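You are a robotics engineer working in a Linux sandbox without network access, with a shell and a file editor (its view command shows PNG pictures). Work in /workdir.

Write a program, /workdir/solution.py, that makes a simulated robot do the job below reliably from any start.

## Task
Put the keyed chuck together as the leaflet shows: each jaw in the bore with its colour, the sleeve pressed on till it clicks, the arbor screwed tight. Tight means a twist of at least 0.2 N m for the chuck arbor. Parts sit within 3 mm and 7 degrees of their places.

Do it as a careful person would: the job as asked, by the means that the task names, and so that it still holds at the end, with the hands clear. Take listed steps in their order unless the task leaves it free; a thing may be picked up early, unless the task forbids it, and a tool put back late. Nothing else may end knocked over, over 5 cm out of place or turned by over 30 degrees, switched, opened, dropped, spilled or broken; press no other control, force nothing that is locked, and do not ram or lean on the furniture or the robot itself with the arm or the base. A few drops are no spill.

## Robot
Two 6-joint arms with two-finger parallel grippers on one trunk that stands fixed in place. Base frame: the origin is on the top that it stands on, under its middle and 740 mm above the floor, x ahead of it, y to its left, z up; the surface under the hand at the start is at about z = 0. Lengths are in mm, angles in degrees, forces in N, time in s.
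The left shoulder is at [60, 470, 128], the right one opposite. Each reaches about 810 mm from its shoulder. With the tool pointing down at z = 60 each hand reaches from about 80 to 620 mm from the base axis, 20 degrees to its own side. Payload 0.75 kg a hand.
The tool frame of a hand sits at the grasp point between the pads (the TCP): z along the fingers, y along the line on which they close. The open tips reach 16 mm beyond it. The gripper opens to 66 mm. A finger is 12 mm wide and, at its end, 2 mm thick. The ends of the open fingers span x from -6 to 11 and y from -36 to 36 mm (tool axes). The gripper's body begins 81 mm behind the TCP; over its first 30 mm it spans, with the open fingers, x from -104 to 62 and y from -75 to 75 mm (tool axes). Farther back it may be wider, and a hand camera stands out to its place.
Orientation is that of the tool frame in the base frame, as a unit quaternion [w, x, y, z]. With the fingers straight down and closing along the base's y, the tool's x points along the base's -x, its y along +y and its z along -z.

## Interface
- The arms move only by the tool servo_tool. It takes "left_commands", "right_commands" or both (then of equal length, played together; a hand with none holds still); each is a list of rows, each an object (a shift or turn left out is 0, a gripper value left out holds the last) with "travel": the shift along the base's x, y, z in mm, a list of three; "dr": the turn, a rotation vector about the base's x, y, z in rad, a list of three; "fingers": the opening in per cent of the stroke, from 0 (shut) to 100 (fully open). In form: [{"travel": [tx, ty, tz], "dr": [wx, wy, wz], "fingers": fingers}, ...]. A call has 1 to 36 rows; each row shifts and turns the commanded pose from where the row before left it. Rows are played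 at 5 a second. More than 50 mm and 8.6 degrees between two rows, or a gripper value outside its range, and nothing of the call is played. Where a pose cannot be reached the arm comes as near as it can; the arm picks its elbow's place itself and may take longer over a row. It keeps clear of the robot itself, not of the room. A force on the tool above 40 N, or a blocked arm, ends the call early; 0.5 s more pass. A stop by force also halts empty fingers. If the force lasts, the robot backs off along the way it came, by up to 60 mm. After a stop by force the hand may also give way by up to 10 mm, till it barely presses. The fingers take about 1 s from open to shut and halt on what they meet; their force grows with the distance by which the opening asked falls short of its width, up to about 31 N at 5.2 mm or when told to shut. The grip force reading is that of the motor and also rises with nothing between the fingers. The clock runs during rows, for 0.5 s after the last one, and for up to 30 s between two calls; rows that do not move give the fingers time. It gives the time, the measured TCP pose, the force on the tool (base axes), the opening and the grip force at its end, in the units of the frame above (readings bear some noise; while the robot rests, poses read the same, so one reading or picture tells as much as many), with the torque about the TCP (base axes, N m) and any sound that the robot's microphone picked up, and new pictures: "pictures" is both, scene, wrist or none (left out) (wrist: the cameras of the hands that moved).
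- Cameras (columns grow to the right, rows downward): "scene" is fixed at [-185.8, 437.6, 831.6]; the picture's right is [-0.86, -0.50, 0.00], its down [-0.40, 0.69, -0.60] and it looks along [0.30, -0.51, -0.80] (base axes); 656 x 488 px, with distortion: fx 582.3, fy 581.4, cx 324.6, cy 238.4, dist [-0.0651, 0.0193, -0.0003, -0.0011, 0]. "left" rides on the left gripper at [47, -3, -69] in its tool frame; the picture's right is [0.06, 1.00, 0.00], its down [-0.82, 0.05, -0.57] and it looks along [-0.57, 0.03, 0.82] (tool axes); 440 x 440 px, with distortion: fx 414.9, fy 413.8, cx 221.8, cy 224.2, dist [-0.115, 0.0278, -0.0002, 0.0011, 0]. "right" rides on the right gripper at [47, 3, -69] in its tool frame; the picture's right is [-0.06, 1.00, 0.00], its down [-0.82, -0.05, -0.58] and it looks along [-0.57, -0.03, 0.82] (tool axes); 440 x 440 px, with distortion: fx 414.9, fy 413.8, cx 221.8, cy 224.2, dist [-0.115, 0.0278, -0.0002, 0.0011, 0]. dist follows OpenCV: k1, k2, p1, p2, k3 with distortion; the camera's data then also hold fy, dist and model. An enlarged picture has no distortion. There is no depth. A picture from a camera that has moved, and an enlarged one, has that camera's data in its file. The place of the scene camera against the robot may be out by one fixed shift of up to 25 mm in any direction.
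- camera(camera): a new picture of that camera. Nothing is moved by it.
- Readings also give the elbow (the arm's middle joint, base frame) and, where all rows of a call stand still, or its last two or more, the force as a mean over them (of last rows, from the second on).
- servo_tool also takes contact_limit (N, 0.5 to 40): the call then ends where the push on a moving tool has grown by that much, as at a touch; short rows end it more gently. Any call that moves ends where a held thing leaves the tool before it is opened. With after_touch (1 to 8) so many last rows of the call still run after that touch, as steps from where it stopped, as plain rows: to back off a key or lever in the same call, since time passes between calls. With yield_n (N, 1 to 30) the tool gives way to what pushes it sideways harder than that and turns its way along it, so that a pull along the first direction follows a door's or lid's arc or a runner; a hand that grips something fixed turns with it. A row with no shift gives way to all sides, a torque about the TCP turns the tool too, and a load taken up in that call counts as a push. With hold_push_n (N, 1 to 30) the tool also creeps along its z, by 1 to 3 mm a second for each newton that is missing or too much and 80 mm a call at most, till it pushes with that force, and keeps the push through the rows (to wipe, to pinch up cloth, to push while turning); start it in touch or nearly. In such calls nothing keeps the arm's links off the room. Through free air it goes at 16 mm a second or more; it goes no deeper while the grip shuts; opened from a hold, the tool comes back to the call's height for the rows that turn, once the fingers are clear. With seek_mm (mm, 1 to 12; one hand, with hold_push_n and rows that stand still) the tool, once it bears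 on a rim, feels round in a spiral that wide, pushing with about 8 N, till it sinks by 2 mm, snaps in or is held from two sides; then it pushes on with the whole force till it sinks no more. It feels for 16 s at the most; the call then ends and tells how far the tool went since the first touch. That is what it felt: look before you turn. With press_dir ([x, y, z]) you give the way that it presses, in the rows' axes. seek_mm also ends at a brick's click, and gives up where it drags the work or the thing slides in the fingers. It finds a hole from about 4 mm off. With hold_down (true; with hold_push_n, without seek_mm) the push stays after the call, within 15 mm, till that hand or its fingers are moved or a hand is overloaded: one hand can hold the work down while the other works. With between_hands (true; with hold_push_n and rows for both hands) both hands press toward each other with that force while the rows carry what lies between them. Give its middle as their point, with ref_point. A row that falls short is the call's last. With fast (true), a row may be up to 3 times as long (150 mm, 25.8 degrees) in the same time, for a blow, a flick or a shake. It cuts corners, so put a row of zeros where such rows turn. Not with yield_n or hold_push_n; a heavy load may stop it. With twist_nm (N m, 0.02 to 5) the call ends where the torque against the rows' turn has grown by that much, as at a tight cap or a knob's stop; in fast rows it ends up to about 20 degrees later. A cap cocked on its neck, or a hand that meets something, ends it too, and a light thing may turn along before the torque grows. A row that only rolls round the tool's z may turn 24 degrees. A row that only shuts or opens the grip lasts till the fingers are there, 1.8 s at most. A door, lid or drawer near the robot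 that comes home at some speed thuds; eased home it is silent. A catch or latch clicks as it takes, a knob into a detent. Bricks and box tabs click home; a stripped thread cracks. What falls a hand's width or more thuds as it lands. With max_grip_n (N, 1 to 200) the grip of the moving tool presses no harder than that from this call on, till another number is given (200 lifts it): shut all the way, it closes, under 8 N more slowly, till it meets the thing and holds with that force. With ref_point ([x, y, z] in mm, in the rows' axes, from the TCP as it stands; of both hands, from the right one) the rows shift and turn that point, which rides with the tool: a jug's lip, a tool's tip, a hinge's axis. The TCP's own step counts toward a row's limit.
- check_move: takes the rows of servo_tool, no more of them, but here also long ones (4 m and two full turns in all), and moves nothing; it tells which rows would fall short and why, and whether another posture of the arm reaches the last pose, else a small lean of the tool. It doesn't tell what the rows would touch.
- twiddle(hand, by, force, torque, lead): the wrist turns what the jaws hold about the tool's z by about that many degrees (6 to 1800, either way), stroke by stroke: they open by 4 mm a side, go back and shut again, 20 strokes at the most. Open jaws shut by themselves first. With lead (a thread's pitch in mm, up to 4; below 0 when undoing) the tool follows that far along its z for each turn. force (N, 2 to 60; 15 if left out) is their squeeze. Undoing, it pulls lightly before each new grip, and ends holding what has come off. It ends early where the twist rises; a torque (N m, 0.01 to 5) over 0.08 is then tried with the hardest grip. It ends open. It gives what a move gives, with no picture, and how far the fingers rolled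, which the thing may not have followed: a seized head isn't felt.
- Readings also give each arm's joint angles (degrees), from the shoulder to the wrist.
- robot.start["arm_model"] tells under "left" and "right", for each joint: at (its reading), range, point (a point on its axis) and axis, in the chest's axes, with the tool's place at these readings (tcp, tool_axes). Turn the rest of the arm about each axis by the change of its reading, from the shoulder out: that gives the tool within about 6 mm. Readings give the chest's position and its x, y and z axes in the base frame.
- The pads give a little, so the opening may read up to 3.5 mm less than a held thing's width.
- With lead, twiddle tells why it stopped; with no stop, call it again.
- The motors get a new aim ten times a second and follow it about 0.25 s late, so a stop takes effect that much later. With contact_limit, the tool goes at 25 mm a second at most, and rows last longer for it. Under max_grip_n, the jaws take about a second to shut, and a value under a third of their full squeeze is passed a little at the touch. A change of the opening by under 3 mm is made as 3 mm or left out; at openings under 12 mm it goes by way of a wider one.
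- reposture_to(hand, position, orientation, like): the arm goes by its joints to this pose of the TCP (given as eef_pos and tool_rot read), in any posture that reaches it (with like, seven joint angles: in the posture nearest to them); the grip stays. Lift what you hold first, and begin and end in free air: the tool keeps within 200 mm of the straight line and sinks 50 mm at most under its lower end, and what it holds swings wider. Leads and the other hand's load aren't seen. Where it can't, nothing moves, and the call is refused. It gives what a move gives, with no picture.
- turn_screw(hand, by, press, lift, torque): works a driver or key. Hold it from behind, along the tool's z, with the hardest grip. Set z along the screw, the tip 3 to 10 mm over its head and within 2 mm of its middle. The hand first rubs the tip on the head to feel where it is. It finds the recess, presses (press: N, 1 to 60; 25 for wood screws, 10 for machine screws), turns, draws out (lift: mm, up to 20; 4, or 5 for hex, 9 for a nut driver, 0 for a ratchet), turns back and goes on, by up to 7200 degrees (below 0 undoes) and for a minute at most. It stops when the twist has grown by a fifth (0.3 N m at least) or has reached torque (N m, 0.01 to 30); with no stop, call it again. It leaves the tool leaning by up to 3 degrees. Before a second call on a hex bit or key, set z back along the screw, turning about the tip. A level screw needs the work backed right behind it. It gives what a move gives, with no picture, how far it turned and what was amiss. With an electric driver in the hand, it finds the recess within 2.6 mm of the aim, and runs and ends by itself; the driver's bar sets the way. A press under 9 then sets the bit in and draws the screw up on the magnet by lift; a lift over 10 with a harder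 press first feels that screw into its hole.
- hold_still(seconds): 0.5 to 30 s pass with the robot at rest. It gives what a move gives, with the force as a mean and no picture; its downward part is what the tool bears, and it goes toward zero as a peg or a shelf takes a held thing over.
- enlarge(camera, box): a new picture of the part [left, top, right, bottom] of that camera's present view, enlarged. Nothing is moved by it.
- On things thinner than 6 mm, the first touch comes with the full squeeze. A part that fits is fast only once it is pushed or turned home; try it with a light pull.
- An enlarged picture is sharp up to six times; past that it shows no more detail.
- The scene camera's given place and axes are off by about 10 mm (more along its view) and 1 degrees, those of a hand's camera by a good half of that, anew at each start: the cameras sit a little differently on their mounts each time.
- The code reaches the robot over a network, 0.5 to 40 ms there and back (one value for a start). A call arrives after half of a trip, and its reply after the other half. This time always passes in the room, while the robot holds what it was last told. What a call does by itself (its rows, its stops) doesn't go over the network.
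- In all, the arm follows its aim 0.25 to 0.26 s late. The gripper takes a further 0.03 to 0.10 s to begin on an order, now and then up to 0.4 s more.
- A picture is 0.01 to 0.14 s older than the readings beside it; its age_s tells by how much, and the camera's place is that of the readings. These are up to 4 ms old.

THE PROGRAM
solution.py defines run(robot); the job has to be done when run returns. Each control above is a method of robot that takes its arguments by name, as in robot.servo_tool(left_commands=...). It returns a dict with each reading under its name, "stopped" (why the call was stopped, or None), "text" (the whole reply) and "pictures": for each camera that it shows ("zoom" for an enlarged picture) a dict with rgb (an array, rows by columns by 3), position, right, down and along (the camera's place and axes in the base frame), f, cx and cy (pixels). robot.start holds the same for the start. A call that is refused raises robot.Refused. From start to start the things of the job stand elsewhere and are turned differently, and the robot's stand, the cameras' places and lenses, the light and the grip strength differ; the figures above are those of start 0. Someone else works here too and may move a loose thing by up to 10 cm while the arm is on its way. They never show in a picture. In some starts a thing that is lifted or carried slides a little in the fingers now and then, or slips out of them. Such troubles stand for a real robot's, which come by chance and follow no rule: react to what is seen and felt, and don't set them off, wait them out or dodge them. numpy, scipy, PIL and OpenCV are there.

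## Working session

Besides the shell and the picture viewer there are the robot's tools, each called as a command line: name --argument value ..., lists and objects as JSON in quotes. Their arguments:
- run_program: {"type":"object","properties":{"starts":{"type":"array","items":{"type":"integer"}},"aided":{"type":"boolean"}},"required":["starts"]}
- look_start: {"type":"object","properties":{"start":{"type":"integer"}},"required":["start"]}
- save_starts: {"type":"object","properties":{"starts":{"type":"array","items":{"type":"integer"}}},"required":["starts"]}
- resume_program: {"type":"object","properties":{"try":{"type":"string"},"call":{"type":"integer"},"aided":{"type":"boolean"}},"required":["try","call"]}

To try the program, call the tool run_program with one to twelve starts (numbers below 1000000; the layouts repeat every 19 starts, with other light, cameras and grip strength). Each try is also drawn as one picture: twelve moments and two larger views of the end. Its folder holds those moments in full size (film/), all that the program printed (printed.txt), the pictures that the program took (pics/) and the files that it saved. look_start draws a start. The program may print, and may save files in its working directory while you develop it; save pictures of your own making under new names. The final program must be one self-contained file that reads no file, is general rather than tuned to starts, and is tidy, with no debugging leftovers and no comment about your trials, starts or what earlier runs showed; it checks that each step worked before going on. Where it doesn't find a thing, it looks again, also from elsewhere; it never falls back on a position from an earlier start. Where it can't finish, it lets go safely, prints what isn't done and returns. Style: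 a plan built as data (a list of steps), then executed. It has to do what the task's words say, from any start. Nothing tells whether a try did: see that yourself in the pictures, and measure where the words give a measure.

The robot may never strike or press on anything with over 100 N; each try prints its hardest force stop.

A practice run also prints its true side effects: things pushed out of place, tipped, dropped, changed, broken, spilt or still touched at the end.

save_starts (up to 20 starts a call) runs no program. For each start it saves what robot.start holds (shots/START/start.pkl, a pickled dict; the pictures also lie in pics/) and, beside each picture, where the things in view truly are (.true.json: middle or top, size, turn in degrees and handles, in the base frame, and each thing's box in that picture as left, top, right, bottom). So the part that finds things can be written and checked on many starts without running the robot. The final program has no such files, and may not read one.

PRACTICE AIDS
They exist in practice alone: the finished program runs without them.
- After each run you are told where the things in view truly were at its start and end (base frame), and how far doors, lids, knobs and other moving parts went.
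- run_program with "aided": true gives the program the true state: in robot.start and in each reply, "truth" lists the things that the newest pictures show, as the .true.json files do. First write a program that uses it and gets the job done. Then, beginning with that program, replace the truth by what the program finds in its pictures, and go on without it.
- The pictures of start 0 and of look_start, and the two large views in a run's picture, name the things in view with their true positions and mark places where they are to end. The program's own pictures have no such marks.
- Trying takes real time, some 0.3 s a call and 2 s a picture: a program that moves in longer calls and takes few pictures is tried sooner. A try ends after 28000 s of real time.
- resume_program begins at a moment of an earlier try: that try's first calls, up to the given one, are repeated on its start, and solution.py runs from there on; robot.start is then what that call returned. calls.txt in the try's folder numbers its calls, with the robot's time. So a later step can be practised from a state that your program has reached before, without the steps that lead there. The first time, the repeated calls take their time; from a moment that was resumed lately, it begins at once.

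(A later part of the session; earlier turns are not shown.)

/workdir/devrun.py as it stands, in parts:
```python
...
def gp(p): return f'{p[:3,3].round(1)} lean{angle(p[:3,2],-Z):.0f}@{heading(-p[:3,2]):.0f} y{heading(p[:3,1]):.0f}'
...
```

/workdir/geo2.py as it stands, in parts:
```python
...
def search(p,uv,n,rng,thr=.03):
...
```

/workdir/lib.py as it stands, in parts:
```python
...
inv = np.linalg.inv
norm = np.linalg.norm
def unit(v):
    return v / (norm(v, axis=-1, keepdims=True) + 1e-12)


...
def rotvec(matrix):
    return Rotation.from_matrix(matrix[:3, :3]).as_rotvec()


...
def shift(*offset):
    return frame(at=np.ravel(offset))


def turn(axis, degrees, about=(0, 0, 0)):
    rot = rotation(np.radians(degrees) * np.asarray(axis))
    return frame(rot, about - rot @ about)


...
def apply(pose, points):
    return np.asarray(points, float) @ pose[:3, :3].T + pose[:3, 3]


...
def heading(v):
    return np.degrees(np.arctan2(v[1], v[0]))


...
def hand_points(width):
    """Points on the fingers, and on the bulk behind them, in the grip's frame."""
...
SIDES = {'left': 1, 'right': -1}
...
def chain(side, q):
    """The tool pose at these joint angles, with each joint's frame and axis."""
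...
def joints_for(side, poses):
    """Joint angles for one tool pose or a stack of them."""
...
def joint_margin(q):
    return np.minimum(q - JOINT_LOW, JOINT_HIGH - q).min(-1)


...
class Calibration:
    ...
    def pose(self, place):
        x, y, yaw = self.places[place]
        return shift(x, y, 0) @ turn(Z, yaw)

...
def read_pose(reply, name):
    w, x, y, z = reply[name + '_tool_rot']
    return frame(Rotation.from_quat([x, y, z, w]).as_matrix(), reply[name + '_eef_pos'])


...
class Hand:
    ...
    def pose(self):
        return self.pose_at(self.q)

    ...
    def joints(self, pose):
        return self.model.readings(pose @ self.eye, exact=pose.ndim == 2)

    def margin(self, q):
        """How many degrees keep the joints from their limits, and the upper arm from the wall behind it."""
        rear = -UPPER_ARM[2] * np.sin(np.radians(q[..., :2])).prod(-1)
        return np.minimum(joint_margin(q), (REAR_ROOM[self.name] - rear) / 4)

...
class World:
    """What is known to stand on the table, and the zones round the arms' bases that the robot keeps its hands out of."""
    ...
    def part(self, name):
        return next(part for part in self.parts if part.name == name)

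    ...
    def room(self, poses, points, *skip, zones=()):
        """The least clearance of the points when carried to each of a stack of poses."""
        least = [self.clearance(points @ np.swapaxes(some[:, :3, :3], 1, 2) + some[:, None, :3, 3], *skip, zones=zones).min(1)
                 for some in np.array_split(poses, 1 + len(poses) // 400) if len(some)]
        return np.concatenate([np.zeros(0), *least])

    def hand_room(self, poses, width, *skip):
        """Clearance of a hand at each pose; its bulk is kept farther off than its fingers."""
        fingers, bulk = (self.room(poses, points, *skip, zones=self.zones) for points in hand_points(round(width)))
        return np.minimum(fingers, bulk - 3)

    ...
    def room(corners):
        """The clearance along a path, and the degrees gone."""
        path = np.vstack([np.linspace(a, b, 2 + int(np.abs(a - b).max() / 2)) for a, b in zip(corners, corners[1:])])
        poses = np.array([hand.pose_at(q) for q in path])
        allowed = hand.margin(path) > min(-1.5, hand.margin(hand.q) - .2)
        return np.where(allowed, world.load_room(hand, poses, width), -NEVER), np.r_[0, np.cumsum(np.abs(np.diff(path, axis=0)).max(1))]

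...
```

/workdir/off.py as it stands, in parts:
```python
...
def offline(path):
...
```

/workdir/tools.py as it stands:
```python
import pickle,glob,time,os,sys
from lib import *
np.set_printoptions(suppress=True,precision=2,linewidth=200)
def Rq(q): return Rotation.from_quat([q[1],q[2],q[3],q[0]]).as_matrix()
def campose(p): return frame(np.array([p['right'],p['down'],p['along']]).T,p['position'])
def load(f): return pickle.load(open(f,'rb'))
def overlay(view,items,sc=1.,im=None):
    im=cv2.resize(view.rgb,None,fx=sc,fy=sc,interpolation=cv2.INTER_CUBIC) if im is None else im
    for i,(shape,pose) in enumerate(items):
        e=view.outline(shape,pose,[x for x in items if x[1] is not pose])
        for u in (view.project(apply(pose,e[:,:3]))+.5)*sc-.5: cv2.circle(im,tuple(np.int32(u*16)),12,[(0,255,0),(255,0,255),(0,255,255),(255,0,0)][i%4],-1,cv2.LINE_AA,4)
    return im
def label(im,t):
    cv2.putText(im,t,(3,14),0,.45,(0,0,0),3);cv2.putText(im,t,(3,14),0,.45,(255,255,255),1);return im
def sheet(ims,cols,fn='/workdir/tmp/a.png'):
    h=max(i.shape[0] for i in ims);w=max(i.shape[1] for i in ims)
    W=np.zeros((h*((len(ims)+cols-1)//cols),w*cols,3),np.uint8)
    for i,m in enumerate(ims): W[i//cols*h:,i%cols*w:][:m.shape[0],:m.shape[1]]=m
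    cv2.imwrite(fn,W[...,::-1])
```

```bash
cd /workdir; awk '/STEP tightening/{f=1} f' runs/050_start51/out.txt | cut -c1-170 | tail -n 75 | head -70
```

```text
[508 1098s]    squeezed 24.80 33.60 [169.7   3.8 123.5] lean25@27 y118 q [ 70.  43.  48.  17. 108.  43.]
[512 1110s]    fit screw ARBOR v[132] sh0.74 p0.96 n142 d[ 0.2 -0.  -0.7] r[-0.1  0.   0. ]
[513 1111s]    settle [0.2 0.2 3.5] -> [-0.1  0.   1.7] 0.4deg in 1
[514 1112s]    squeezed 24.80 33.30 [169.8   3.9 120.2] lean25@28 y117 q [ 70.  43.  48.  17. 108.  43.]
[517 1123s]    settle [-0.1  1.  -0.8] -> [-0.1  1.  -0.8] 0.2deg in 0
[518 1124s]    squeezed 24.40 33.00 [169.1   3.7 122.4] lean25@27 y118 q [ 70.  42.  49.  17. 107.  42.]
[522 1136s]    settle [ 1.  -0.2 -2.2] -> [-0.2 -0.1 -1.9] 0.3deg in 1
[523 1137s]    squeezed 24.80 32.70 [170.    3.9 123.1] lean25@28 y117 q [ 70.  43.  48.  16. 108.  43.]
[526 1149s]    settle [-0.3 -0.3  1.9] -> [-0.3 -0.3  1.9] 0.3deg in 0
[527 1150s]    squeezed 24.80 32.70 [170.    4.  120.4] lean25@27 y117 q [ 70.  43.  49.  17. 107.  43.]
[530 1162s]    settle [-0.4  1.   0.6] -> [-0.4  1.   0.6] 0.4deg in 0
[531 1163s]    squeezed 24.80 32.70 [169.8   3.9 119.9] lean25@27 y118 q [ 70.  43.  49.  17. 107.  42.]
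[535 1176s]    fit screw ARBOR v[133] sh0.73 p0.96 n146 d[ 0.1  0.3 -0.5] r[-0.1 -0.1 -0. ]
[537 1179s]    settle [ 1.5  0.6 -3.8] -> [-0.3  0.2  1.3] 0.7deg in 2
[538 1180s]    squeezed 24.80 33.10 [170.1   3.7 119.1] lean25@27 y117 q [ 70.  42.  50.  16. 106.  43.]
[539 1182s]   !! stopped in row 4 (right hand): the torque grew by the amount asked; the commanded pose is now the measured one
[542 1185s]    fit screw ARBOR v[134] sh0.62 p0.94 n91 d[-0.1 -0.4 -0.6] r[-0.1  0.   0. ]
[542 1185s]    settle [-1.5 -0.1  0.3] -> [-1.5 -0.1  0.3] 1.1deg in 0
[543 1186s]    squeezed 24.80 33.20 [171.2   4.4 119. ] lean25@28 y119 q [ 70.  43.  48.  16. 108.  42.]
[555 1212s]    settle [2.8 4.2 1.8] -> [-5.8  1.6 -0. ] 1.6deg in 9
[556 1213s]    squeezed 24.80 32.90 [178.4  -1.1 121.3] lean26@25 y116 q [ 69.  42.  50.  18. 107.  43.]
[564 1235s]   !! stopped in row 3 (right hand): the force on the tool passed its limit at 46 N (the readings are from after the stop); the commanded pose is now the measu
[564 1235s] TROUBLE the right arm was stopped: stopped in row 3 (right hand): the force on the tool passed its limit at 46 N (the readings are from after the stop); the c
[564 1235s] recover cpu228
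[566 1236s] STEP tightening of the arbor real1156
[566 1236s] CHECKPOINT 566
[566 1236s] tighten_arbor cpu229
[566 1236s] inspect arbor cpu229
[566 1236s] hand_at_chuck cpu229
[569 1241s]    fit see_body BODY v[135] sh0.17 p0.02 n162 d[ 2.8 -0.7  0.9] r[-0.  -0.1  0.8]
[569 1241s]    find_body 135 0.74 [178.3 -15.7   0.7] t1@-4 x177
[569 1241s]    surprise 53.27
[569 1241s]    new place 4 [178.3 -15.7   0.7] t1@-4 x177
[569 1241s]    fit see_body BODY v[135] sh0.73 p0.84 n152 d[-0.2  0.2  0.1] r[-0.  0. -0.]
[571 1244s]    fit see_body BODY v[136] sh0.80 p0.96 n104 d[ 0.2 -0.6  1.2] r[-0.4  0.2 -0.4]
[571 1244s]    fit see_body BODY v[136] sh0.77 p0.96 n103 d[ 0.2 -0.   0.1] r[-0.  0. -0.]
[571 1244s]    fit inspect ARBOR v[135, 136] sh0.72 p0.75 n391 d[ 0.   0.4 -0.5] r[-0.1 -0.1  0.1]
[571 1244s]    fit inspect ARBOR v[135, 136] sh0.72 p0.75 n391 d[ 0.   0.4 -0.5] r[-0.1 -0.1  0.1]
[571 1244s]    fit inspect ARBOR v[135, 136] sh0.72 p0.75 n401 d[ 0.   0.4 -3.3] r[-0.1 -0.1  0.1]
[571 1244s]    fit inspect ARBOR v[135, 136] sh0.42 p0.80 n401 d[-0.  -0.1 -2.3] r[-0.4 -0.1  0.7]
[571 1244s]    fit inspect ARBOR v[135, 136] sh0.34 p0.92 n401 d[ 0.   0.2 -0.8] r[ 0.5 -0.5  0.5]
[571 1244s]    fit inspect ARBOR v[135, 136] sh0.33 p0.99 n401 d[-0.1  0.7 -1.1] r[ 1.   0.1 -0.1]
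[571 1244s]    fit inspect ARBOR v[135, 136] sh0.33 p0.99 n405 d[ 0.1  0.4 -0.3] r[ 1.  -0.4  0.3]
[571 1244s]    ASTRAY arbor 0.62 0.15 [-0.1 -0.3 86.3] t0@-39 x0 true [  0.   0. 120.] y109 t0
[571 1244s] screw  cpu231
[571 1244s]    orbit right [181.9 -13.1 119.5] lean25@42 y-48 .. [179.9 -19.4 119.5] lean25@-78 y-168
[571 1244s] come_to right   cpu231
[574 1255s]    fit see_body BODY v[137] sh0.37 p0.50 n4 d[-0.4  0.5 -0. ] r[0.1 0.  0. ]
[574 1255s]    find_body 137 None
[576 1258s]    fit see_body BODY v[138] sh0.77 p0.96 n122 d[-1.  -0.5  0.4] r[0.  0.2 0.7]
[576 1258s]    fit see_body BODY v[138] sh0.77 p0.96 n122 d[-0.2 -0.2  0.1] r[-0. -0.  0.]
[579 1266s]    settle [-0.1  0.4  1.8] -> [0.3 0.5 0.8] 0.5deg in 1
[579 1266s]    settle [0.3 0.5 0.8] -> [0.3 0.5 0.8] 0.5deg in 0
[580 1267s]    squeezed 24.40 32.90 [179.7 -13.2 118.9] lean25@42 y-48 q [  71.   40.   53.   11.  109. -152.]
[581 1268s]   !! stopped in row 3 (right hand): the torque grew by the amount asked; the commanded pose is now the measured one
[584 1270s]    fit screw ARBOR v[139] sh0.67 p0.88 n191 d[0.1 0.4 0.2] r[-0.1 -0.2  0. ]
[584 1270s]    settle [ 0.8 -0.7  1.3] -> [ 0.8 -0.7  1.3] 1.3deg in 0
[585 1271s]    squeezed 24.40 33.10 [180.4 -12.  118.7] lean25@43 y-47 q [  71.   41.   52.   11.  109. -153.]
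[586 1272s]   !! stopped in row 3 (right hand): the torque grew by the amount asked; the commanded pose is now the measured one
[589 1278s]    screwed True
[589 1278s] inspect arbor cpu233
[589 1278s] hand_at_chuck cpu233
[592 1282s]    fit see_body BODY v[140] sh0.75 p0.98 n197 d[-0.1  0.3 -0.4] r[ 0.1 -0.4 -0.4]
[592 1282s]    fit see_body BODY v[140] sh0.74 p0.98 n198 d[ 0.1  0.1 -0. ] r[-0. -0. -0.]
[594 1285s]    fit see_body BODY v[141] sh0.76 p0.98 n165 d[0.1 0.1 0.5] r[-0.4  0.2  0.2]
[594 1285s]    fit see_body BODY v[141] sh0.76 p0.98 n167 d[0.  0.1 0. ] r[-0.  0.  0.]
[594 1285s]    fit inspect ARBOR v[140, 141] sh0.74 p0.83 n405 d[-0.4  0.5 -0.4] r[-0.3 -0.2 -0. ]
[594 1285s]    fit inspect ARBOR v[140, 141] sh0.74 p0.83 n405 d[-0.4  0.5 -0.4] r[-0.3 -0.2 -0. ]
[594 1285s]    fit inspect ARBOR v[140, 141] sh0.74 p0.83 n406 d[-0.3  0.5 -3.2] r[-0.2 -0.1 -0. ]
[594 1285s]    fit inspect ARBOR v[140, 141] sh0.38 p0.92 n405 d[-0.1  0.5 -1.7] r[-0.3 -0.2 -0.1]
```

```bash
cd /workdir; cat sends.py; python sends.py 050_start51 530 560 | cut -c1-220
```

```text
from tools import *
S=load(glob.glob('runs/'+sys.argv[1]+'*')[0]+'/sends.pkl');a,b=int(sys.argv[2]),int(sys.argv[3])
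for s in S:
    if a<=s['call']<=b: print(s['call'],s['who'][:8],'ask',(s['cmd'][-1]-s['q0']).round(2),'got',(s['q']-s['q0']).round(2),'P',s['P'][:3,3].round(1),'F',np.round(s['F'],0),len(s['cmd']))
530 screw ask [ -0.66  29.73 -49.61  -2.27  57.54 -87.11] got [ -0.73  29.73 -49.38  -2.3   57.57 -87.6 ] P [171.1   2.9 117.5] F [3. 8. 1.] 19
532 screw ask [  0.64 -29.5   49.29   2.02 -57.18  88.13] got [  1.04 -29.53  49.03   1.85 -57.49  88.18] P [165.8  -4.1 116.4] F [ 2. 12.  0.] 20
534 screw ask [ -0.74  29.49 -49.37  -2.03  57.62 -87.74] got [ -0.7   29.02 -49.2   -1.79  57.69 -87.4 ] P [169.4   3.5 121.7] F [-2. -6. -1.] 20
536 settle ask [ 0.    0.    0.59 -0.44 -0.88 -0.38] got [-0.06 -0.1   0.41 -0.37 -1.14 -0.38] P [171.5   5.4 119.3] F [ -5. -10.  -2.] 4
537 settle ask [0.  0.  0.4 0.  0.  0. ] got [-0.02 -0.05  0.69 -0.02 -0.2  -0.06] P [171.1   3.8 116.6] F [ -6. -15.  -3.] 4
539 screw ask [  0.62 -28.89  48.26   2.27 -56.25  87.82] got [ -2.23  -6.27  11.46   4.67 -10.44  13.91] P [171.7   1.3 115.8] F [ -8. -16.  -0.] 20
541 screw ask [  2.22   6.9  -12.22  -4.47  10.86 -13.39] got [  2.2    7.43 -13.08  -4.76  11.63 -14.3 ] P [172.1   3.9 117.5] F [-0. -1. -2.] 8
544 screw ask [  0.63 -30.25  50.55   2.32 -58.06  88.68] got [  0.38 -30.12  50.3    2.49 -59.4   87.85] P [172.1  -2.4 116. ] F [ 6. 14.  0.] 20
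546 screw ask [ -0.66  29.26 -49.16  -2.41  57.63 -87.45] got [ -0.44  29.59 -48.99  -2.49  58.81 -86.28] P [168.   -0.4 115.6] F [4. 7. 6.] 20
547 settle ask [ 0.    0.   -0.77 -0.43 -0.67 -0.91] got [ 0.25 -0.26 -0.18 -0.24 -0.78 -0.49] P [167.5   2.9 117.4] F [-1. -5.  4.] 4
548 settle ask [ 0.    0.   -0.31 -0.84 -0.23 -0.47] got [ 0.26 -0.06 -0.32 -0.58 -0.31 -0.72] P [167.7   4.8 118.4] F [ -4. -12.  -0.] 4
549 settle ask [ 0.    0.    0.   -0.89  0.    0.2 ] got [ 0.26  0.03 -0.08 -0.79  0.06  0.42] P [168.    4.5 117.9] F [-3. -6.  1.] 4
550 settle ask [ 0.    0.    0.   -0.72  0.    0.  ] got [ 0.17 -0.08  0.06 -0.51 -0.06 -0.13] P [168.1   4.3 117.8] F [ -9. -17.  -3.] 4
551 settle ask [ 0.    0.    0.   -0.64  0.    0.  ] got [-0.86 -0.08 -0.07 -1.06 -0.46 -1.47] P [178.9   3.2 117.4] F [ -3. -12.  -3.] 4
552 settle ask [0.   0.   0.42 2.48 0.26 1.11] got [-0.93 -0.01 -0.06  2.01 -0.16  0.72] P [180.7   4.2 119.3] F [ 2. -2. -2.] 5
553 settle ask [0.   0.   1.12 2.77 0.   0.14] got [-0.78  0.03  1.28  2.4  -0.36 -0.09] P [178.8   2.5 115.7] F [ 3. -6. -2.] 5
554 settle ask [ 1.33  0.   -0.49 -0.97  0.66  0.44] got [ 0.66 -0.16 -0.15 -1.12  0.4   0.29] P [176.5   1.8 117. ] F [ 5. -1. -2.] 4
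555 settle ask [0.   0.   0.21 1.76 0.   0.  ] got [-0.42  0.11 -0.03  1.11  0.12 -0.07] P [176.6   1.9 117.4] F [9. 2. 1.] 4
557 screw ask [  2.2  -29.25  48.83   0.92 -57.73  87.46] got [  3.39 -29.3   48.63  -0.9  -59.82  87.74] P [165.9   0.2 116.3] F [10. 12. -0.] 20
559 screw ask [ -3.06  29.45 -49.05  -0.59  58.88 -89.32] got [ -0.59  29.29 -49.27   0.72  59.54 -87.44] P [146.    7.8 121.8] F [ -6. -25.  -4.] 20
560 settle ask [-2.47  0.    0.56 -1.37 -0.79 -1.69] got [ 0.01 -0.06 -0.19 -0.07 -0.17 -0.7 ] P [146.4   8.9 122.8] F [-14. -25.  -0.] 6
```

```bash
cd /workdir; cat > an30.py <<'E'
from tools import *
import collections
C=collections.Counter();bad=[]
for d in sorted(glob.glob('runs/04[689]_*')+glob.glob('runs/050_*')):
    S=load(d+'/sends.pkl');seq=[];last=-9
    def flush():
        if not seq: return
        e=[x[1] for x in seq];C['n']+=1
        for k in (1,2,3):
            if any(all(v>2.5 for v in e[i:i+k+1]) for i in range(len(e)-k)): C[k]+=1
        if any(all(v>2.5 for v in e[i:i+3]) for i in range(len(e)-2)): bad.append((d[5:],seq[0][0],np.round(e,1).tolist()))
    for s in S:
        if s['who']=='settle':
            side=lib.SIDES[s['h']];a=lib.chain(side,s['q0'])[0];b=lib.chain(side,s['cmd'][-1])[0]
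            if s['call']!=last+1: flush();seq=[]
            seq.append((s['call'],np.linalg.norm(lib.apply(a,(0,0,10))-lib.apply(b,(0,0,10)))));last=s['call']
    flush()
print(C)
for b in bad: print(b)
E
python an30.py; for d in runs/04[689]_* runs/050_*; do echo -n "$d: "; awk '/STEP tightening/{f=1} f' $d/out.txt | awk '/squeezed/{printf "."} /torque grew/{r=$0; sub(/.*row /,"",r); sub(/ .*/,"",r); printf "T%s",r} /screwed/{printf "|"} END{print ""}'; done
```

```text
runs/046_start1: ..........................T5..T4..T4..T4.T5|
runs/046_start2: ...............T19.T3|
runs/046_start3: ......................T17.T7|
runs/046_start4: .............T22.T3|
runs/046_start5: ....................T22...T3.T6|
runs/046_start6: ................T12.T14|
runs/048_start10: ..................T3.T3|
runs/048_start11: ................T18.T19|
runs/048_start12: ..................T5.T3|
runs/048_start7: ......................T16.T3|
runs/048_start8: .....................T3.T15|
runs/048_start9: ....................T16.T3|
runs/049_start13: ........................T7.T7|
runs/049_start14: .................T19.T6|
runs/049_start15: .........................T14.T5|
runs/049_start16: ....................T16.T7|
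runs/049_start17: ......................T17.T3|
runs/049_start18: ........................T6.T13|
runs/050_start38: 
runs/050_start46: ...................T4.T5|
runs/050_start50: ......................T3.T4|
runs/050_start51: .........................T4...T3.T3|
runs/050_start52: .................T22..T6.T14|
runs/050_start55: 
runs/050_start56: .......................T3.T3|
runs/050_start57: ......................T15.T3|Traceback (most recent call last):
  File "/workdir/an30.py", line 14, in <module>
    side=lib.SIDES[s['h']];a=lib.chain(side,s['q0'])[0];b=lib.chain(side,s['cmd'][-1])[0]
         ^^^
NameError: name 'lib' is not defined
```

```bash
cd /workdir; sed -i 's/^import collections/import collections,lib/' an30.py; python an30.py; cat > an31.py <<'E'
from tools import *
import lib
for d in sorted(glob.glob('runs/04[689]_*')+glob.glob('runs/050_*')):
    S=load(d+'/sends.pkl');o=[];k=0
    for s in S:
        if s['who']=='screw' and len(s['cmd'])>1:
            side=lib.SIDES[s['h']];a=lib.chain(side,s['q'])[0];b=lib.chain(side,s['cmd'][-1])[0];c=lib.chain(side,s['q0'])[0]
            if lib.rotvec(b@np.linalg.inv(c))[2]<-.3: o.append('%.0f'%np.linalg.norm((lib.apply(a,(0,0,9))-lib.apply(b,(0,0,9)))[:2]) if s['ok'] else 'T')
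    print(d[5:],''.join(o))
E
python an31.py
```

```text
Counter({'n': 874, 1: 65, 2: 14, 3: 5})
('046_start6', 271, [3.8, 3.9, 2.5])
('048_start11', 440, [0.0, 0.0, 0.9, 1.8, 4.9, 2.9, 6.1, 4.4, 1.5])
('048_start8', 608, [4.8, 5.5, 3.9])
('048_start8', 624, [3.5, 3.0, 2.9, 2.0])
('049_start14', 126, [3.9, 3.4, 3.1])
('049_start14', 474, [7.1, 6.7, 6.6, 6.7, 6.5, 0.4, 0.0, 0.0, 0.0])
('049_start16', 444, [3.1, 3.4, 3.7, 1.9, 1.9])
('049_start17', 504, [4.5, 2.5, 3.9, 1.2, 0.9])
('050_start38', 181, [3.7, 2.8, 2.6, 2.4, 2.2, 2.1, 1.9, 1.8])
('050_start46', 309, [3.8, 3.1, 2.8, 2.7])
('050_start50', 116, [2.7, 3.2, 2.6])
('050_start51', 418, [3.0, 2.9, 2.5])
('050_start51', 547, [5.5, 3.3, 3.1, 2.5, 2.3, 8.7, 10.2, 8.1, 6.0])
('050_start51', 560, [25.6, 25.6, 25.4, 18.4, 15.1])
046_start1 1212111111111211112121112T2T2T1TT
046_start2 11111111111113TT
046_start3 221123222222222112222TT
046_start4 112101112010TT
046_start5 2222132221122211221T11TT
046_start6 222222111212222TT
048_start10 11111011112110111TT
048_start11 122211121123212TT
048_start12 12111111120101112TT
048_start7 222222121111221111121TT
048_start8 11211001001101111112TT
048_start9 1112221122111111212TT
049_start13 1121001101110121200111TT
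049_start14 3222434431212232TT
049_start15 11202212122121021327111TT
049_start16 2222322222222222222TT
049_start17 111110111110001211121TT
049_start18 22122121212112112112213TT
050_start38 
050_start46 121121111111111111TT
050_start50 221201111121121111122TT
050_start51 221221212211112212223223T78TT
050_start52 3323212122211222T2TT
050_start55 
050_start56 2212333221111222222223TT
050_start57 222232222223222221222TT
```

```bash
cd /workdir; awk '/STEP arbor/{f=1} f' runs/050_start55/out.txt | grep "MOVE\|TROUBLE\|!!\|squeezed\|settle\|STEP" | cut -c1-330 | head -40; cat off.py; sed -n 1,200p src/d_model.py | head -90
```

```text
[373 762s] STEP arbor real888
[377 771s]    MOVE 7.8 right [ 153.4 -358.2   23.5] lean38@-14 y-104 w 26 rest None from [ 124.2 -350.7   12.8] t90@-14 x75
[378 780s]   !!  right hand out of reach, approached as far as the arm can: row 35 (row 35: the arm would meet the robot's body; short by 7.0 mm and 0.0 degrees)
[378 780s] TROUBLE the right arm was stopped: out of reach
[380 782s] STEP arbor real903
[384 793s]    MOVE 10.4 right [ 154.7 -358.3   22.3] lean45@-14 y76 w 26 rest None from [ 124.1 -350.4   12.8] t90@-14 x67
[384 793s] TROUBLE no free way for the right arm
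[386 797s] STEP arbor real919
[390 805s]    MOVE 10.1 right [ 149.1 -354.6   26.1] lean25@8 y-105 w 26 rest None from [ 124.4 -350.5   13. ] t90@-15 x62
[391 810s]   !!  right hand out of reach, approached as far as the arm can: row 9 (row 9: the arm would meet the robot's body; short by 5.0 mm and 0.0 degrees)
[391 810s] TROUBLE the right arm was stopped: out of reach
[393 811s] STEP arbor real931
[397 819s]    MOVE 10.4 right [ 155.2 -358.4   22.3] lean45@-15 y75 w 26 rest None from [ 124.6 -350.4   13. ] t90@-15 x52
[397 819s] TROUBLE no free way for the right arm
[399 824s] STEP arbor real948
[403 832s]    MOVE 10.6 right [ 154.7 -358.9   22.2] lean46@-15 y75 w 26 rest None from [ 124.  -350.6   13.4] t91@-15 x26
[403 832s] TROUBLE no free way for the right arm
[405 837s] STEP arbor real964
[409 845s]    MOVE 10.3 right [ 155.  -358.4   22.5] lean45@-14 y76 w 26 rest None from [ 124.4 -350.5   13. ] t90@-14 x71
[409 845s] TROUBLE no free way for the right arm
[411 849s] STEP arbor real978
[415 857s]    MOVE 10.3 right [ 154.8 -358.7   22.3] lean45@-14 y76 w 26 rest None from [ 124.2 -350.9   12.8] t90@-14 x78
[419 867s]    settle [-0.7 -0.3 -0.1] -> [-0.7 -0.3 -0.1] 0.4deg in 0
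[420 869s]    settle [-0.8 -0.2 -0.6] -> [-0.8 -0.2 -0.6] 0.5deg in 0
[421 870s]    squeezed 24.30 33.10 [ 155.9 -358.9   23.4] lean45@-15 y75 q [ 16.   6. 143.  27.  74.  15.]
[423 872s] TROUBLE no free way for the right arm
[425 878s] TROUBLE no free way for the right arm
[425 878s] TROUBLE no free way for the right arm
[427 883s] TROUBLE no free way for the right arm
[427 883s] TROUBLE no free way for the right arm
[429 888s] TROUBLE no free way for the right arm
[429 888s] TROUBLE no free way for the right arm
import sys; sys.path.insert(0,'/workdir')
from devrun import *
class FakeRobot:
    Refused=Exception
def offline(path):
    S.robot=FakeRobot();S.f=sys.stdout
    job,S.calls,S.nv=U(open('/workdir/runs/'+path,'rb')).load()
    for old,new in zip(job.world.parts,lib.make_parts()):
        for k in('shape','grasps','way','force','spins','play','push','short'): setattr(old,k,getattr(new,k))
        for k,v in vars(new).items(): old.__dict__.setdefault(k,v)
    for h in job.hands.values(): h.__dict__.setdefault('balks',[])
    job.world.__dict__.setdefault('zones',lib.World().zones)
    return job


# ---------------------------------------------------------------- the arms' kinematics and their calibration

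SIDES = {'left': 1, 'right': -1}
UPPER_ARM, FOREARM, HAND = np.array([60., 0, 300]), 300., 199.7
JOINT_LOW, JOINT_HIGH = np.array([-30, -95, 28, -100, 15, -165]), np.array([74.5, 66, 160, 100, 121, 165])
MASSES = [(1, 1., (15, 0, 190)), (2, .5, (0, 0, 100)), (2, .5, (0, 0, 260)), (4, .4, (0, 0, 40)), (5, .7, (-10, 0, 110))]


def shoulder(side):
    return np.array([60., 470 * side, 128])


def chain(side, q):
    """The tool pose at these joint angles, with each joint's frame and axis."""
    axes = [-side * Z, Y, Y, -side * Z, Y, -side * Z]
    links = [shoulder(side), (0, 0, 0), UPPER_ARM, Z * FOREARM, (0, 0, 0), (0, 0, 0)]
    frames, pose = [], np.eye(4)
    for axis, link, value in zip(axes, links, q):
        pose = pose @ frame(rotation(np.radians(value) * axis), link)
        frames.append(pose)
    return pose @ shift(Z * HAND), np.array(frames), np.array([f[:3, :3] @ axis for f, axis in zip(frames, axes)])


def joints_for(side, poses):
    """Joint angles for one tool pose or a stack of them."""
    wrist = poses[..., :3, 3] - HAND * poses[..., :3, 2] - shoulder(side)
    swing, span, upper = np.arctan2(wrist[..., 1], wrist[..., 0]), norm(wrist, axis=-1), norm(UPPER_ARM)
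    lean = np.arccos(wrist[..., 2] / span)
    first, second = (np.arccos(np.clip((a * a + span * span - b * b) / (2 * a * span), -1, 1)) for a, b in ((upper, FOREARM), (FOREARM, upper)))
    first, second = lean - first - np.arctan2(*UPPER_ARM[::2]), lean + second
    c, s, cf, sf = np.cos(swing), np.sin(swing), np.cos(second), np.sin(second)
    forearm = np.stack([np.stack(row, -1) for row in ((c * cf, s * cf, -sf), (-s, c, 0 * c), (c * sf, s * sf, cf))], -2)
    m = forearm @ poses[..., :3, :3]
    twist, roll = np.arctan2(m[..., 1, 2], m[..., 0, 2]), np.arctan2(m[..., 2, 1], -m[..., 2, 0])
    return np.degrees(np.stack([-side * swing, first, second - first, -side * twist, np.arccos(m[..., 2, 2]), -side * roll], -1))


def joint_margin(q):
    return np.minimum(q - JOINT_LOW, JOINT_HIGH - q).min(-1)


def weight_torques(side, q):
    """The torque of the arm's own weight on each joint, in N m."""
    _, frames, axes = chain(side, q)
    torques = np.zeros(6)
    for link, mass, place in MASSES:
        levers = apply(frames[link], place) - frames[:link + 1, :3, 3]
        torques[:link + 1] += (np.cross(levers, -Z * mass * 9.81e-3) * axes[:link + 1]).sum(1)
    return torques


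def twists(pose, axes, points):
    """Steps of a pose, in its own frame, per degree about each of the axes."""
    return np.radians(np.c_[axes @ pose[:3, :3], np.cross(axes, pose[:3, 3] - points) @ pose[:3, :3]]).T


class ArmModel:
    """Where an arm's camera truly is for given joint readings.

    Its 30 numbers, six of each: joint offsets, joint gains, sag per N m, the base's error and the camera mount's error.
    """
    SPREAD = np.array([[3] * 6, [.6] * 6, [.01, .1, .15, .6, .5, .3], [.2, .2, .2, 1.5, 1.5, 1.5], [.6, .6, .6, 5, 5, 5]]).ravel()
    MIDDLE, SCALE = np.array([62, 10, 90, 20, 88, 20]), np.r_[[np.radians(1)] * 3, 1, 1, 1]

    def __init__(self, side, mount):
        self.side, self.mount, self.errors = side, mount, np.zeros((5, 6))

    def causes(self, q):
        return np.array([np.ones(6), np.radians(q - self.MIDDLE), weight_torques(self.side, q) - (0, 7, 4.8, 0, 0, 0)])

    def base(self):
        return shift(shoulder(self.side)) @ motion(self.errors[3] * self.SCALE) @ shift(-shoulder(self.side))

    def lens(self):
        return self.mount @ motion(self.errors[4] * self.SCALE)

    def camera(self, q, slopes=False):
        causes = self.causes(q)
        tool, frames, axes = chain(self.side, q + (causes * self.errors[:3]).sum(0))
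        camera = tool @ self.lens()
        if not slopes:
            return self.base() @ camera
        joints, slide = twists(camera, axes, frames[:, :3, 3]), np.r_[np.zeros((3, 3)), camera[:3, :3].T]
        return self.base() @ camera, np.hstack(
            [*(joints * cause for cause in causes), twists(camera, np.eye(3), shoulder(self.side)), slide, np.diag(self.SCALE)])

    def readings(self, camera, exact=True):
        """The joint readings that put the camera at a pose; for a stack of poses, to within half a degree."""
```

```bash
cd /workdir; grep -n "def hand_points" -A22 src/b_shapes.py; cat > solution.py <<'E'
import sys; sys.path.insert(0,'/workdir')
from devrun import *
def run(robot):
    rng=np.random.default_rng(1);out=[];W=lib.World();W.zones=[]
    for name,side in lib.SIDES.items():
        P0=lib.read_pose(robot.start,name);n=0
        while n<(500 if side<0 else 150):
            r=rng.uniform(105,200);az=np.radians(rng.uniform(10,125))*-side
            at=(60+r*np.cos(az),470*side+r*np.sin(az),rng.uniform(12,30))
            a=rng.uniform(0,360)
            P=shift(at)@turn(Z,a)@turn(Y,rng.uniform(0,55))@turn(Z,rng.uniform(0,360))@lib.DOWN
            Ps=[shift(0,0,h)@P for h in (160,120,80,40,0)]
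            if min(lib.joint_margin(lib.joints_for(side,p)) for p in Ps)<1 or abs(P[2,1])>.5 or W.hand_room(P[None],40)[0]<0: continue
            q0=lib.joints_for(side,P0);q1=lib.joints_for(side,Ps[0])
            path=[lib.chain(side,q)[0] for q in np.linspace(q0,q1,9)[1:]]+Ps[1:]
            rows=[];last=P0
            for p in path:
                rows.append({'travel':(p-last)[:3,3].tolist(),'dr':rotvec(p@inv(last)).tolist()});last=p
            rows[0]['fingers']=60
            try: t=robot.check_move(**{name+'_commands':rows})['text']
            except robot.Refused as e: t='REFUSED '+str(e)
            out.append((name,P,t));n+=1
    pickle.dump(out,open('probe.pkl','wb'))
E
```

```text
233:def hand_points(width):
234-    """Points on the fingers, and on the bulk behind them, in the grip's frame."""
235-    fingers = []
236-    for side, depth in itertools.product((1, -1), (0, 3, 6, 10, 14, 19, 25, 32, 40, 50, 62, 75)):
237-        corners = finger_corners(width, depth, side) + np.outer([0, 1, 0, 1], side * Y) * max(0, 1.5 - depth / 4)
238-        fingers += [corners[:2] + share * (corners[2:] - corners[:2]) for share in np.linspace(0, 1, 3 + depth // 16)]
239-    bulk = [Block(-32, 30, -77, 77, -112, -72), Block(30, 66, -14, 14, -95, -62), Block(-110, -32, -30, 30, -150, -98),
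240-            Block(-38, 38, -38, 38, -230, -112)]
241-    return np.vstack(fingers), np.vstack([block.points(24) for block in bulk])
242-
243-
244-TIP = 16
245-BODY, HALF, SLEEVE, RING, ARBOR = body_shape(), half_shape(), sleeve_shape(), ring_shape(), arbor_shape()
246-LEAFLET = leaflet_shape()
247-JAW_BOARD = board_shape((-70, 70, 30, 60, 0, 31), [])
248-SLEEVE_BOARD = board_shape((-5, 25, 30, 60, 0, 25), [(10, 45)], [Block(40, 56, -48, -32, 0, 16.5), Block(43, 53, -45, -35, 0, 22)])
```

run_program --starts '[17]' --aided true

```text
start 17: the program ran to its end; ended at 12 s after 650 calls; force stops 0; side effects: none; picture: runs/052_start17/film.png
truly, at the start (base frame, mm): chuck body on its stand middle [139.0, -25.0, 50.0], turned -43.0 degrees; red chuck jaw middle [128.0, 236.0, 36.0], turned -96.0 degrees; yellow chuck jaw middle [123.0, 181.0, 36.0], turned -96.0 degrees; blue chuck jaw middle [117.0, 127.0, 36.0], turned -96.0 degrees; split nut half middle [-4.0, 255.0, 14.0], turned -151.0 degrees; split nut half middle [173.0, 292.0, 5.0], turned -102.0 degrees; back ring middle [75.0, -302.0, 20.0], turned -76.0 degrees; knurled sleeve middle [106.0, -207.0, 28.0], turned 134.0 degrees; chuck arbor middle [151.0, -358.0, 13.0], turned -14.0 degrees; chuck leaflet middle [356.0, -93.0, 133.0], turned -95.0 degrees; sleeve board middle [102.0, -245.0, 13.0], turned -76.0 degrees
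truly, at the end (base frame, mm): chuck body on its stand middle [139.0, -25.0, 50.0], turned -43.0 degrees; red chuck jaw middle [128.0, 236.0, 36.0], turned -96.0 degrees; yellow chuck jaw middle [123.0, 181.0, 36.0], turned -96.0 degrees; blue chuck jaw middle [117.0, 127.0, 36.0], turned -96.0 degrees; split nut half middle [-4.0, 255.0, 14.0], turned -151.0 degrees; split nut half middle [173.0, 292.0, 5.0], turned -102.0 degrees; back ring middle [75.0, -302.0, 20.0], turned -76.0 degrees; knurled sleeve middle [106.0, -207.0, 28.0], turned 134.0 degrees; chuck arbor middle [151.0, -358.0, 13.0], turned -14.0 degrees; chuck leaflet middle [356.0, -93.0, 133.0], turned -95.0 degrees; sleeve board middle [102.0, -245.0, 13.0], turned -76.0 degrees
```

```bash
cd /workdir; cat > an32.py <<'E'
from tools import *
import lib,re,collections
from lib import *
O=load('runs/052_start17/probe.pkl')
C=collections.Counter(re.sub(r'[\d.]+','#',t)[:150] for n,P,t in O)
for k,v in C.most_common(8): print(v,k)
for n,P,t in O:
    if 'body' in t: print(t[:700]);break
E
python an32.py
```

```text
385 every row is in reach
109 right hand would fall short: row #, # (row #: the arm would meet the robot's body; short by # mm and # degrees; no clear posture reaches the last pose
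89 right hand would fall short: row # (row #: the arm would meet the robot's body; short by # mm and # degrees; no clear posture reaches the last pose fr
34 left hand would fall short: row #, # (row #: the arm would meet the robot's body; short by # mm and # degrees; no clear posture reaches the last pose 
29 left hand would fall short: row # (row #: the arm would meet the robot's body; short by # mm and # degrees; no clear posture reaches the last pose fro
3 right hand would fall short: row # (row #: the arm would meet the robot's body; short by # mm and # degrees; another posture of the arm reaches the la
1 right hand would fall short: row #, #, # (row #: the arm would meet the robot's body; short by # mm and # degrees; no clear posture reaches the last p
left hand would fall short: row 11, 12 (row 11: the arm would meet the robot's body; short by 20.0 mm and 0.0 degrees; no clear posture reaches the last pose from here; it does with the tool turned by [6.0, 12.0, 7.0] degrees about the base axes)
```

```bash
cd /workdir; cat > an32.py <<'E'
from tools import *
import lib,re,collections
from lib import *
O=load('runs/052_start17/probe.pkl');W=World()
D=[]
for n,P,t in O:
    m=re.search(r'\(row (\d+): .*?short by ([\d.]+) mm',t)
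    h=None if not m else (12-int(m[1]))*40+float(m[2])
    D.append((n,P,h))
pickle.dump(D,open('tmp/probe.pkl','wb'))
ok=np.array([h is None for n,P,h in D]);room=np.array([min(W.hand_room(np.array([shift(0,0,z)@P for z in (0,20,40,60,80,120)]),40)) for n,P,h in D])
print('model free, truly blocked',((room>0.4)&~ok).sum(),' model blocked, truly free',((room<.4)&ok).sum(),ok.sum(),len(ok))
f,b=hand_points(40)
for n,P,h in [d for d in D if d[2] is not None][:36]:
    B=shift(0,0,h)@P;c=np.array([60,470*SIDES[n],0]);t=B[:3,3]-c;rad=unit(t*(1,1,0))
    w=apply(B,(0,0,-95))-c
    print(n[0],'h%.0f r%.0f az%.0f z%.0f'%(h,norm(t[:2]),heading(t)*-SIDES[n],t[2]),'rad in tool',(B[:3,:3].T@rad).round(2),'body r%.0f z%.0f'%(norm(w[:2]),w[2]),'room %.0f'%W.hand_room(B[None],40)[0])
E
python an32.py
```

```text
model free, truly blocked 80  model blocked, truly free 80 385 650
l h60 r154 az23 z83 rad in tool [ 0.02  0.95 -0.3 ] body r188 z162 room 15
l h75 r126 az58 z95 rad in tool [-0.87 -0.4  -0.29] body r153 z186 room -1
l h29 r166 az42 z54 rad in tool [-0.69  0.71  0.15] body r154 z144 room 5
l h17 r183 az49 z41 rad in tool [0.1  0.97 0.2 ] body r166 z131 room -1
l h33 r165 az50 z60 rad in tool [-0.75 -0.66  0.07] body r163 z145 room 13
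l h68 r131 az36 z93 rad in tool [ 0.67  0.71 -0.2 ] body r151 z186 room -2
l h54 r157 az53 z80 rad in tool [0.26 0.96 0.06] body r154 z169 room 2
l h37 r166 az87 z64 rad in tool [ 0.49 -0.85  0.19] body r154 z148 room 3
l h55 r144 az65 z81 rad in tool [ 0.2  -0.97 -0.14] body r159 z173 room 4
l h67 r133 az72 z87 rad in tool [ 0.7  -0.71 -0.08] body r141 z181 room -1
l h60 r137 az32 z84 rad in tool [-0.48  0.88  0.03] body r154 z140 room 2
l h19 r136 az35 z48 rad in tool [-0.96  0.27 -0.03] body r138 z143 room 1
l h32 r161 az34 z58 rad in tool [-0.    0.99 -0.16] body r177 z151 room 17
l h6 r182 az51 z26 rad in tool [-0.01  0.99  0.12] body r174 z114 room -8
l h42 r162 az20 z66 rad in tool [ 0.14  0.99 -0.02] body r164 z161 room 15
l h59 r122 az23 z86 rad in tool [-0.61 -0.47 -0.64] body r183 z158 room -6
l h69 r157 az20 z88 rad in tool [ 0.05 -1.    0.05] body r167 z154 room 11
l h27 r169 az47 z55 rad in tool [0.55 0.84 0.01] body r168 z150 room 13
l h41 r164 az35 z62 rad in tool [-0.39  0.92 -0.1 ] body r174 z156 room 16
l h9 r159 az19 z38 rad in tool [ 0.45  0.85 -0.29] body r190 z120 room 13
l h25 r171 az41 z53 rad in tool [-0.24 -0.97 -0.01] body r172 z146 room 16
l h19 r168 az23 z40 rad in tool [-0.11  0.99 -0.07] body r175 z134 room 14
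l h61 r115 az78 z89 rad in tool [-0.73  0.6  -0.33] body r147 z178 room -7
l h10 r178 az99 z33 rad in tool [ 0.03 -0.99  0.15] body r170 z116 room -11
l h75 r134 az30 z103 rad in tool [-0.48  0.88 -0.04] body r146 z184 room 3
l h44 r145 az54 z71 rad in tool [ 0.63 -0.77 -0.04] body r149 z165 room 2
l h14 r165 az60 z43 rad in tool [-0.7   0.7   0.14] body r152 z137 room 3
l h51 r147 az56 z77 rad in tool [ 0.29 -0.94 -0.18] body r172 z155 room 6
l h52 r144 az53 z79 rad in tool [ 0.28 -0.91 -0.29] body r184 z142 room 5
l h53 r148 az58 z82 rad in tool [-0.48 -0.68 -0.56] body r203 z154 room 9
l h74 r138 az50 z101 rad in tool [-0.82 -0.57 -0.09] body r149 z193 room 8
l h53 r156 az23 z74 rad in tool [ 0.34 -0.94 -0.08] body r170 z157 room 12
l h60 r140 az50 z85 rad in tool [-0.15  0.94 -0.3 ] body r178 z155 room 1
l h28 r154 az76 z53 rad in tool [-0.57 -0.81 -0.1 ] body r165 z146 room 8
l h53 r160 az27 z78 rad in tool [-0.14  0.99  0.05] body r155 z173 room 8
l h13 r184 az26 z38 rad in tool [-0.68  0.72  0.15] body r173 z125 room 13
```

```bash
cd /workdir; cat > an33.py <<'E'
from tools import *
import lib
from lib import *
from scipy.optimize import differential_evolution as de
D=load('tmp/probe.pkl');f,b=hand_points(40)
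def rz(n,P,pts):
    w=apply(P,pts)-(60,470*SIDES[n],0);return np.c_[norm(w[:,:2],axis=1),w[:,2]]
# boundary poses and free poses
Bd=[(n,shift(0,0,h)@P) for n,P,h in D if h is not None]
Fr=[(n,shift(0,0,z)@P) for n,P,h in D for z in (0,40,80,120) if h is None or z>h+3]
T=np.array([inv(P)@shift(60,470*SIDES[n],0) for n,P in Bd+Fr]);nb=len(Bd)
# robot: capsule on the shoulder axis z0..z1 radius R ; hand: two capsules (bar along y, fingers along z)
def segd(A,B,C,E,k=12):
    s=np.linspace(0,1,k)[:,None,None];p=A+s*(B-A)   # k,N,3
    d=E-C;t=np.clip(((p-C)@d)/(d@d),0,1);return norm(p-(C+t[...,None]*d),axis=2).min(0)
def model(x):
    z0,z1,R1,by,bz,R2,fz0,fz1=x
    A=T[:,:3,3]+z0*T[:,:3,2];B=T[:,:3,3]+z1*T[:,:3,2]
    return np.minimum(segd(A,B,np.array([0,-by,bz]),np.array([0,by,bz]))-R1,segd(A,B,np.array([0,0,fz0]),np.array([0,0,fz1]))-R2)
def loss(x):
    m=model(x);return np.mean(np.sqrt(m[:nb]**2+1))+3*np.mean(np.maximum(-m[nb:],0))
r=de(loss,[(-50,100),(30,250),(60,190),(1,120),(-130,0),(40,190),(-200,-30),(-29,20)],maxiter=60,popsize=10,seed=1,tol=1e-3)
m=model(r.x);print(r.x.round(),r.fun,np.percentile(m[:nb],[1,10,50,90,99]).round(1),np.percentile(m[nb:],[0,1,5]).round(1))
E
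time python an33.py
```

```text
[  17.   39.  145.   35.  -30.  131. -177.   10.] 5.2806169697249725 [-12.9  -6.2   0.5   9.3  14.3] [-12.9  -3.9   3.4]
real	0m15.422s
user	0m16.719s
sys	0m0.104s
```

```bash
cd /workdir; cat > an34.py <<'E'
from tools import *
import lib
from lib import *
from scipy.optimize import differential_evolution as de
D=load('tmp/probe.pkl');f,b=hand_points(40)
Bd=[(n,shift(0,0,h)@P) for n,P,h in D if h is not None]
Fr=[(n,shift(0,0,z)@P) for n,P,h in D for z in (0,40,80) if h is None or z>h+3];Fr=[x for x in Fr if norm((x[1][:2,3]-(60,470*SIDES[x[0]])))<200][::2]
nb=len(Bd);Ps=np.array([shift(-60,-470*SIDES[n],0)@P for n,P in Bd+Fr])
R=Ps[:,:3,:3];t=Ps[:,:3,3]
s=np.linspace(0,1,9)
def model(x):
    zc,z1,by,bz,R1,fy,fz,R2,mx,mz,R3,k=x
    def d(p):
        w=np.einsum('nij,kj->nki',R,p)+t[:,None]
        return np.hypot(np.hypot(w[...,0],w[...,1]*k),w[...,2]-np.clip(w[...,2],zc,z1)).min(1)
    bar=np.c_[0*s,(2*s-1)*by,0*s+bz];fin=np.array([[0,fy,fz],[0,-fy,fz],[0,0,fz]]);mt=np.array([[mx,0,mz],[0,0,mz]])
    return np.minimum(np.minimum(d(bar)-R1,d(fin)-R2),d(mt)-R3)
def loss(x):
    m=model(x);return np.mean(np.sqrt(m[:nb]**2+1))+3*np.mean(np.maximum(-m[nb:],0))
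r=de(loss,[(-50,100),(20,200),(1,120),(-130,-30),(60,190),(0,60),(-50,20),(60,170),(-110,70),(-170,-60),(50,170),(.8,1.2)],maxiter=150,popsize=8,seed=1,tol=1e-3)
m=model(r.x);print(r.x.round(2),r.fun,np.percentile(m[:nb],[1,10,50,90,99]).round(1),np.percentile(m[nb:],[0,1,5]).round(1))
E
time python an34.py
```

```text
[  56.48   42.31   35.33  -53.42  153.54   29.75   -9.11  137.9   -73.51 -121.7    64.67    1.04] 4.654082495071431 [-13.8  -6.1   0.6   5.8  11.2] [-8.1 -4.   1.3]
real	0m26.235s
user	0m26.353s
sys	0m0.073s
```

```bash
cd /workdir; cat > an35.py <<'E'
from tools import *
import lib
from lib import *
D=load('tmp/probe.pkl')
Bd=[(n,shift(0,0,h)@P) for n,P,h in D if h is not None]
Fr=[(n,shift(0,0,z)@P) for n,P,h in D for z in (0,40,80) if h is None or z>h+3];Fr=[x for x in Fr if norm((x[1][:2,3]-(60,470*SIDES[x[0]])))<200]
nb=len(Bd);Ps=np.array([shift(-60,-470*SIDES[n],0)@P for n,P in Bd+Fr]);sd=np.array([SIDES[n] for n,P in Bd+Fr])
R=Ps[:,:3,:3];t=Ps[:,:3,3]
def model(x,K):
    cx,cy,cz,hx,hy,hz=x[:6];S=x[6:].reshape(K,4);out=[]
    for sy in (1,-1):
        w=np.einsum('nij,kj->nki',R,S[:,:3]*(1,sy,1))+t[:,None]
        w=w-np.c_[cx+0*sd,cy*sd,cz+0*sd][:,None]
        out.append((norm(np.maximum(np.abs(w)-np.abs([hx,hy,hz]),0),axis=2)-S[:,3]).min(1))
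    return np.minimum(*out)
def res(x,K):
    m=model(x,K);return np.r_[m[:nb],np.minimum(m[nb:],0)]
rng=np.random.default_rng(0)
for K in (1,2,3,4):
    best=None
    for it in range(25):
        x0=np.r_[0,0,40,rng.uniform(1,80,3),np.c_[rng.uniform(-50,50,K),rng.uniform(0,70,K),rng.uniform(-130,0,K),rng.uniform(50,100,K)].ravel()]
        r=least_squares(res,x0,args=(K,),loss='soft_l1',max_nfev=60)
        if best is None or r.cost<best.cost: best=r
    m=model(best.x,K);print(K,best.x[:6].round(),best.x[6:].reshape(K,4).round().tolist(),round(best.cost),np.percentile(m[:nb],[1,10,50,90,99]).round(1),np.percentile(m[nb:],[0,1,5]).round(1))
E
time python an35.py
```

```text
1 [-12.  -3.  46.  38.  17.  -0.] [[0.0, 32.0, -22.0, 114.0]] 1111 [-11.4  -5.3   0.8   9.4  16.4] [-7.1 -2.3  2.7]
2 [-135.  121. -126.  181.  157.  193.] [[97.0, -223.0, 308.0, 0.0], [-4.0, 31.0, -48.0, 93.0]] 386 [-6.8 -2.1 -0.   4.7 16. ] [-2. -0. -0.]
3 [  59.  -55.   40. -129.  100.   62.] [[-18.0, -7.0, -76.0, -0.0], [25.0, 50.0, 45.0, 0.0], [12.0, 48.0, -121.0, -0.0]] 0 [-0. -0. -0. -0.  0.] [-0. -0. -0.]
4 [-44.  27.  43.  74.  49.  -0.] [[-48.0, 23.0, -118.0, 53.0], [-10.0, 41.0, -43.0, 106.0], [3.0, 36.0, 2.0, 95.0], [19.0, 53.0, -43.0, 94.0]] 643 [-12.9  -4.2   0.3   4.5  10.8] [-9.6 -1.5  2.2]
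real	1m37.706s
user	3m10.243s
sys	0m0.106s
```

```bash
cd /workdir; cat > an36.py <<'E'
from off import *
from lib import *
job=offline('050_start55/ck_411.pkl');w=job.world;h=job.hands['right']
S_=load('runs/050_start55/sends.pkl')
for s in S_:
    if s['call'] in(422,): h.q=s['q']
print(h.q.round(),gp(h.pose));a=w.part('arbor');a.pose=None
for d,nm_ in ((Z,'up'),(-h.pose[:3,2],'back'),(h.pose[:3,0],'+x'),(-h.pose[:3,0],'-x')):
  for z in (0,20,40,65,100,140):
    P=shift(z*d)@h.pose;f,b=hand_points(25)
    print(nm_,z,'margin %.1f'%h.margin(h.joints(P)),'room %.1f'%w.hand_room(P[None],25)[0],'nozone %.1f %.1f'%(w.room(P[None],f)[0],w.room(P[None],b)[0]),h.joints(P).round())
E
python an36.py
```

```text
[ 16.   1. 143.  26.  78.  17.] [ 155.1 -359.8   45.7] lean45@-15 y75
up 0 margin 17.2 room 12.2 nozone 23.1 15.7 [ 16.   1. 143.  26.  78.  17.]
up 20 margin 18.3 room 12.6 nozone 25.0 18.8 [ 16.  -3. 142.  26.  83.  19.]
up 40 margin 19.7 room 13.5 nozone 25.0 20.7 [ 16.  -6. 140.  26.  88.  21.]
up 65 margin 21.8 room 17.8 nozone 25.0 20.8 [ 16. -10. 138.  26.  93.  23.]
up 100 margin 20.3 room 19.9 nozone 25.0 22.9 [ 16. -15. 134.  26. 101.  26.]
up 140 margin 12.2 room 22.0 nozone 25.0 25.0 [ 16. -18. 129.  27. 109.  30.]
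back 0 margin 17.2 room 12.2 nozone 23.1 15.7 [ 16.   1. 143.  26.  78.  17.]
back 20 margin 20.4 room 13.5 nozone 25.0 16.5 [ 14.   0. 140.  25.  83.  18.]
back 40 margin 23.8 room 13.1 nozone 25.0 16.1 [ 13.  -0. 136.  24.  87.  18.]
back 65 margin 28.2 room 8.7 nozone 25.0 11.7 [ 11.  -0. 132.  23.  91.  19.]
back 100 margin 23.3 room -0.1 nozone 25.0 2.9 [  9.   0. 125.  21.  98.  19.]
back 140 margin 16.4 room -10.3 nozone 19.0 -7.3 [  7.   2. 117.  20. 105.  19.]
+x 0 margin 17.2 room 12.2 nozone 23.1 15.7 [ 16.   1. 143.  26.  78.  17.]
+x 20 margin 15.6 room 5.1 nozone 25.0 18.6 [ 18.  -3. 144.  27.  81.  19.]
+x 40 margin 14.3 room 2.1 nozone 25.0 18.6 [ 20.  -8. 146.  28.  83.  22.]
+x 65 margin 13.1 room 2.5 nozone 25.0 6.0 [ 23. -14. 147.  30.  87.  26.]
+x 100 margin 12.3 room 0.7 nozone 25.0 3.7 [ 27. -22. 148.  33.  92.  32.]
+x 140 margin 7.2 room -0.3 nozone 25.0 2.7 [ 34. -31. 147.  37.  97.  42.]
-x 0 margin 17.2 room 12.2 nozone 23.1 15.7 [ 16.   1. 143.  26.  78.  17.]
-x 20 margin 19.2 room 6.0 nozone 16.4 9.0 [ 14.   6. 141.  26.  76.  15.]
-x 40 margin 21.3 room -13.1 nozone 2.2 -10.1 [ 13.  10. 139.  25.  75.  14.]
-x 65 margin 24.4 room -28.5 nozone -15.5 -25.5 [ 11.  16. 136.  24.  73.  12.]
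-x 100 margin 29.3 room -40.4 nozone -40.4 -34.7 [  9.  23. 131.  23.  71.  10.]
-x 140 margin 33.3 room -68.8 nozone -68.8 -63.1 [  7.  30. 124.  21.  70.   9.]
```

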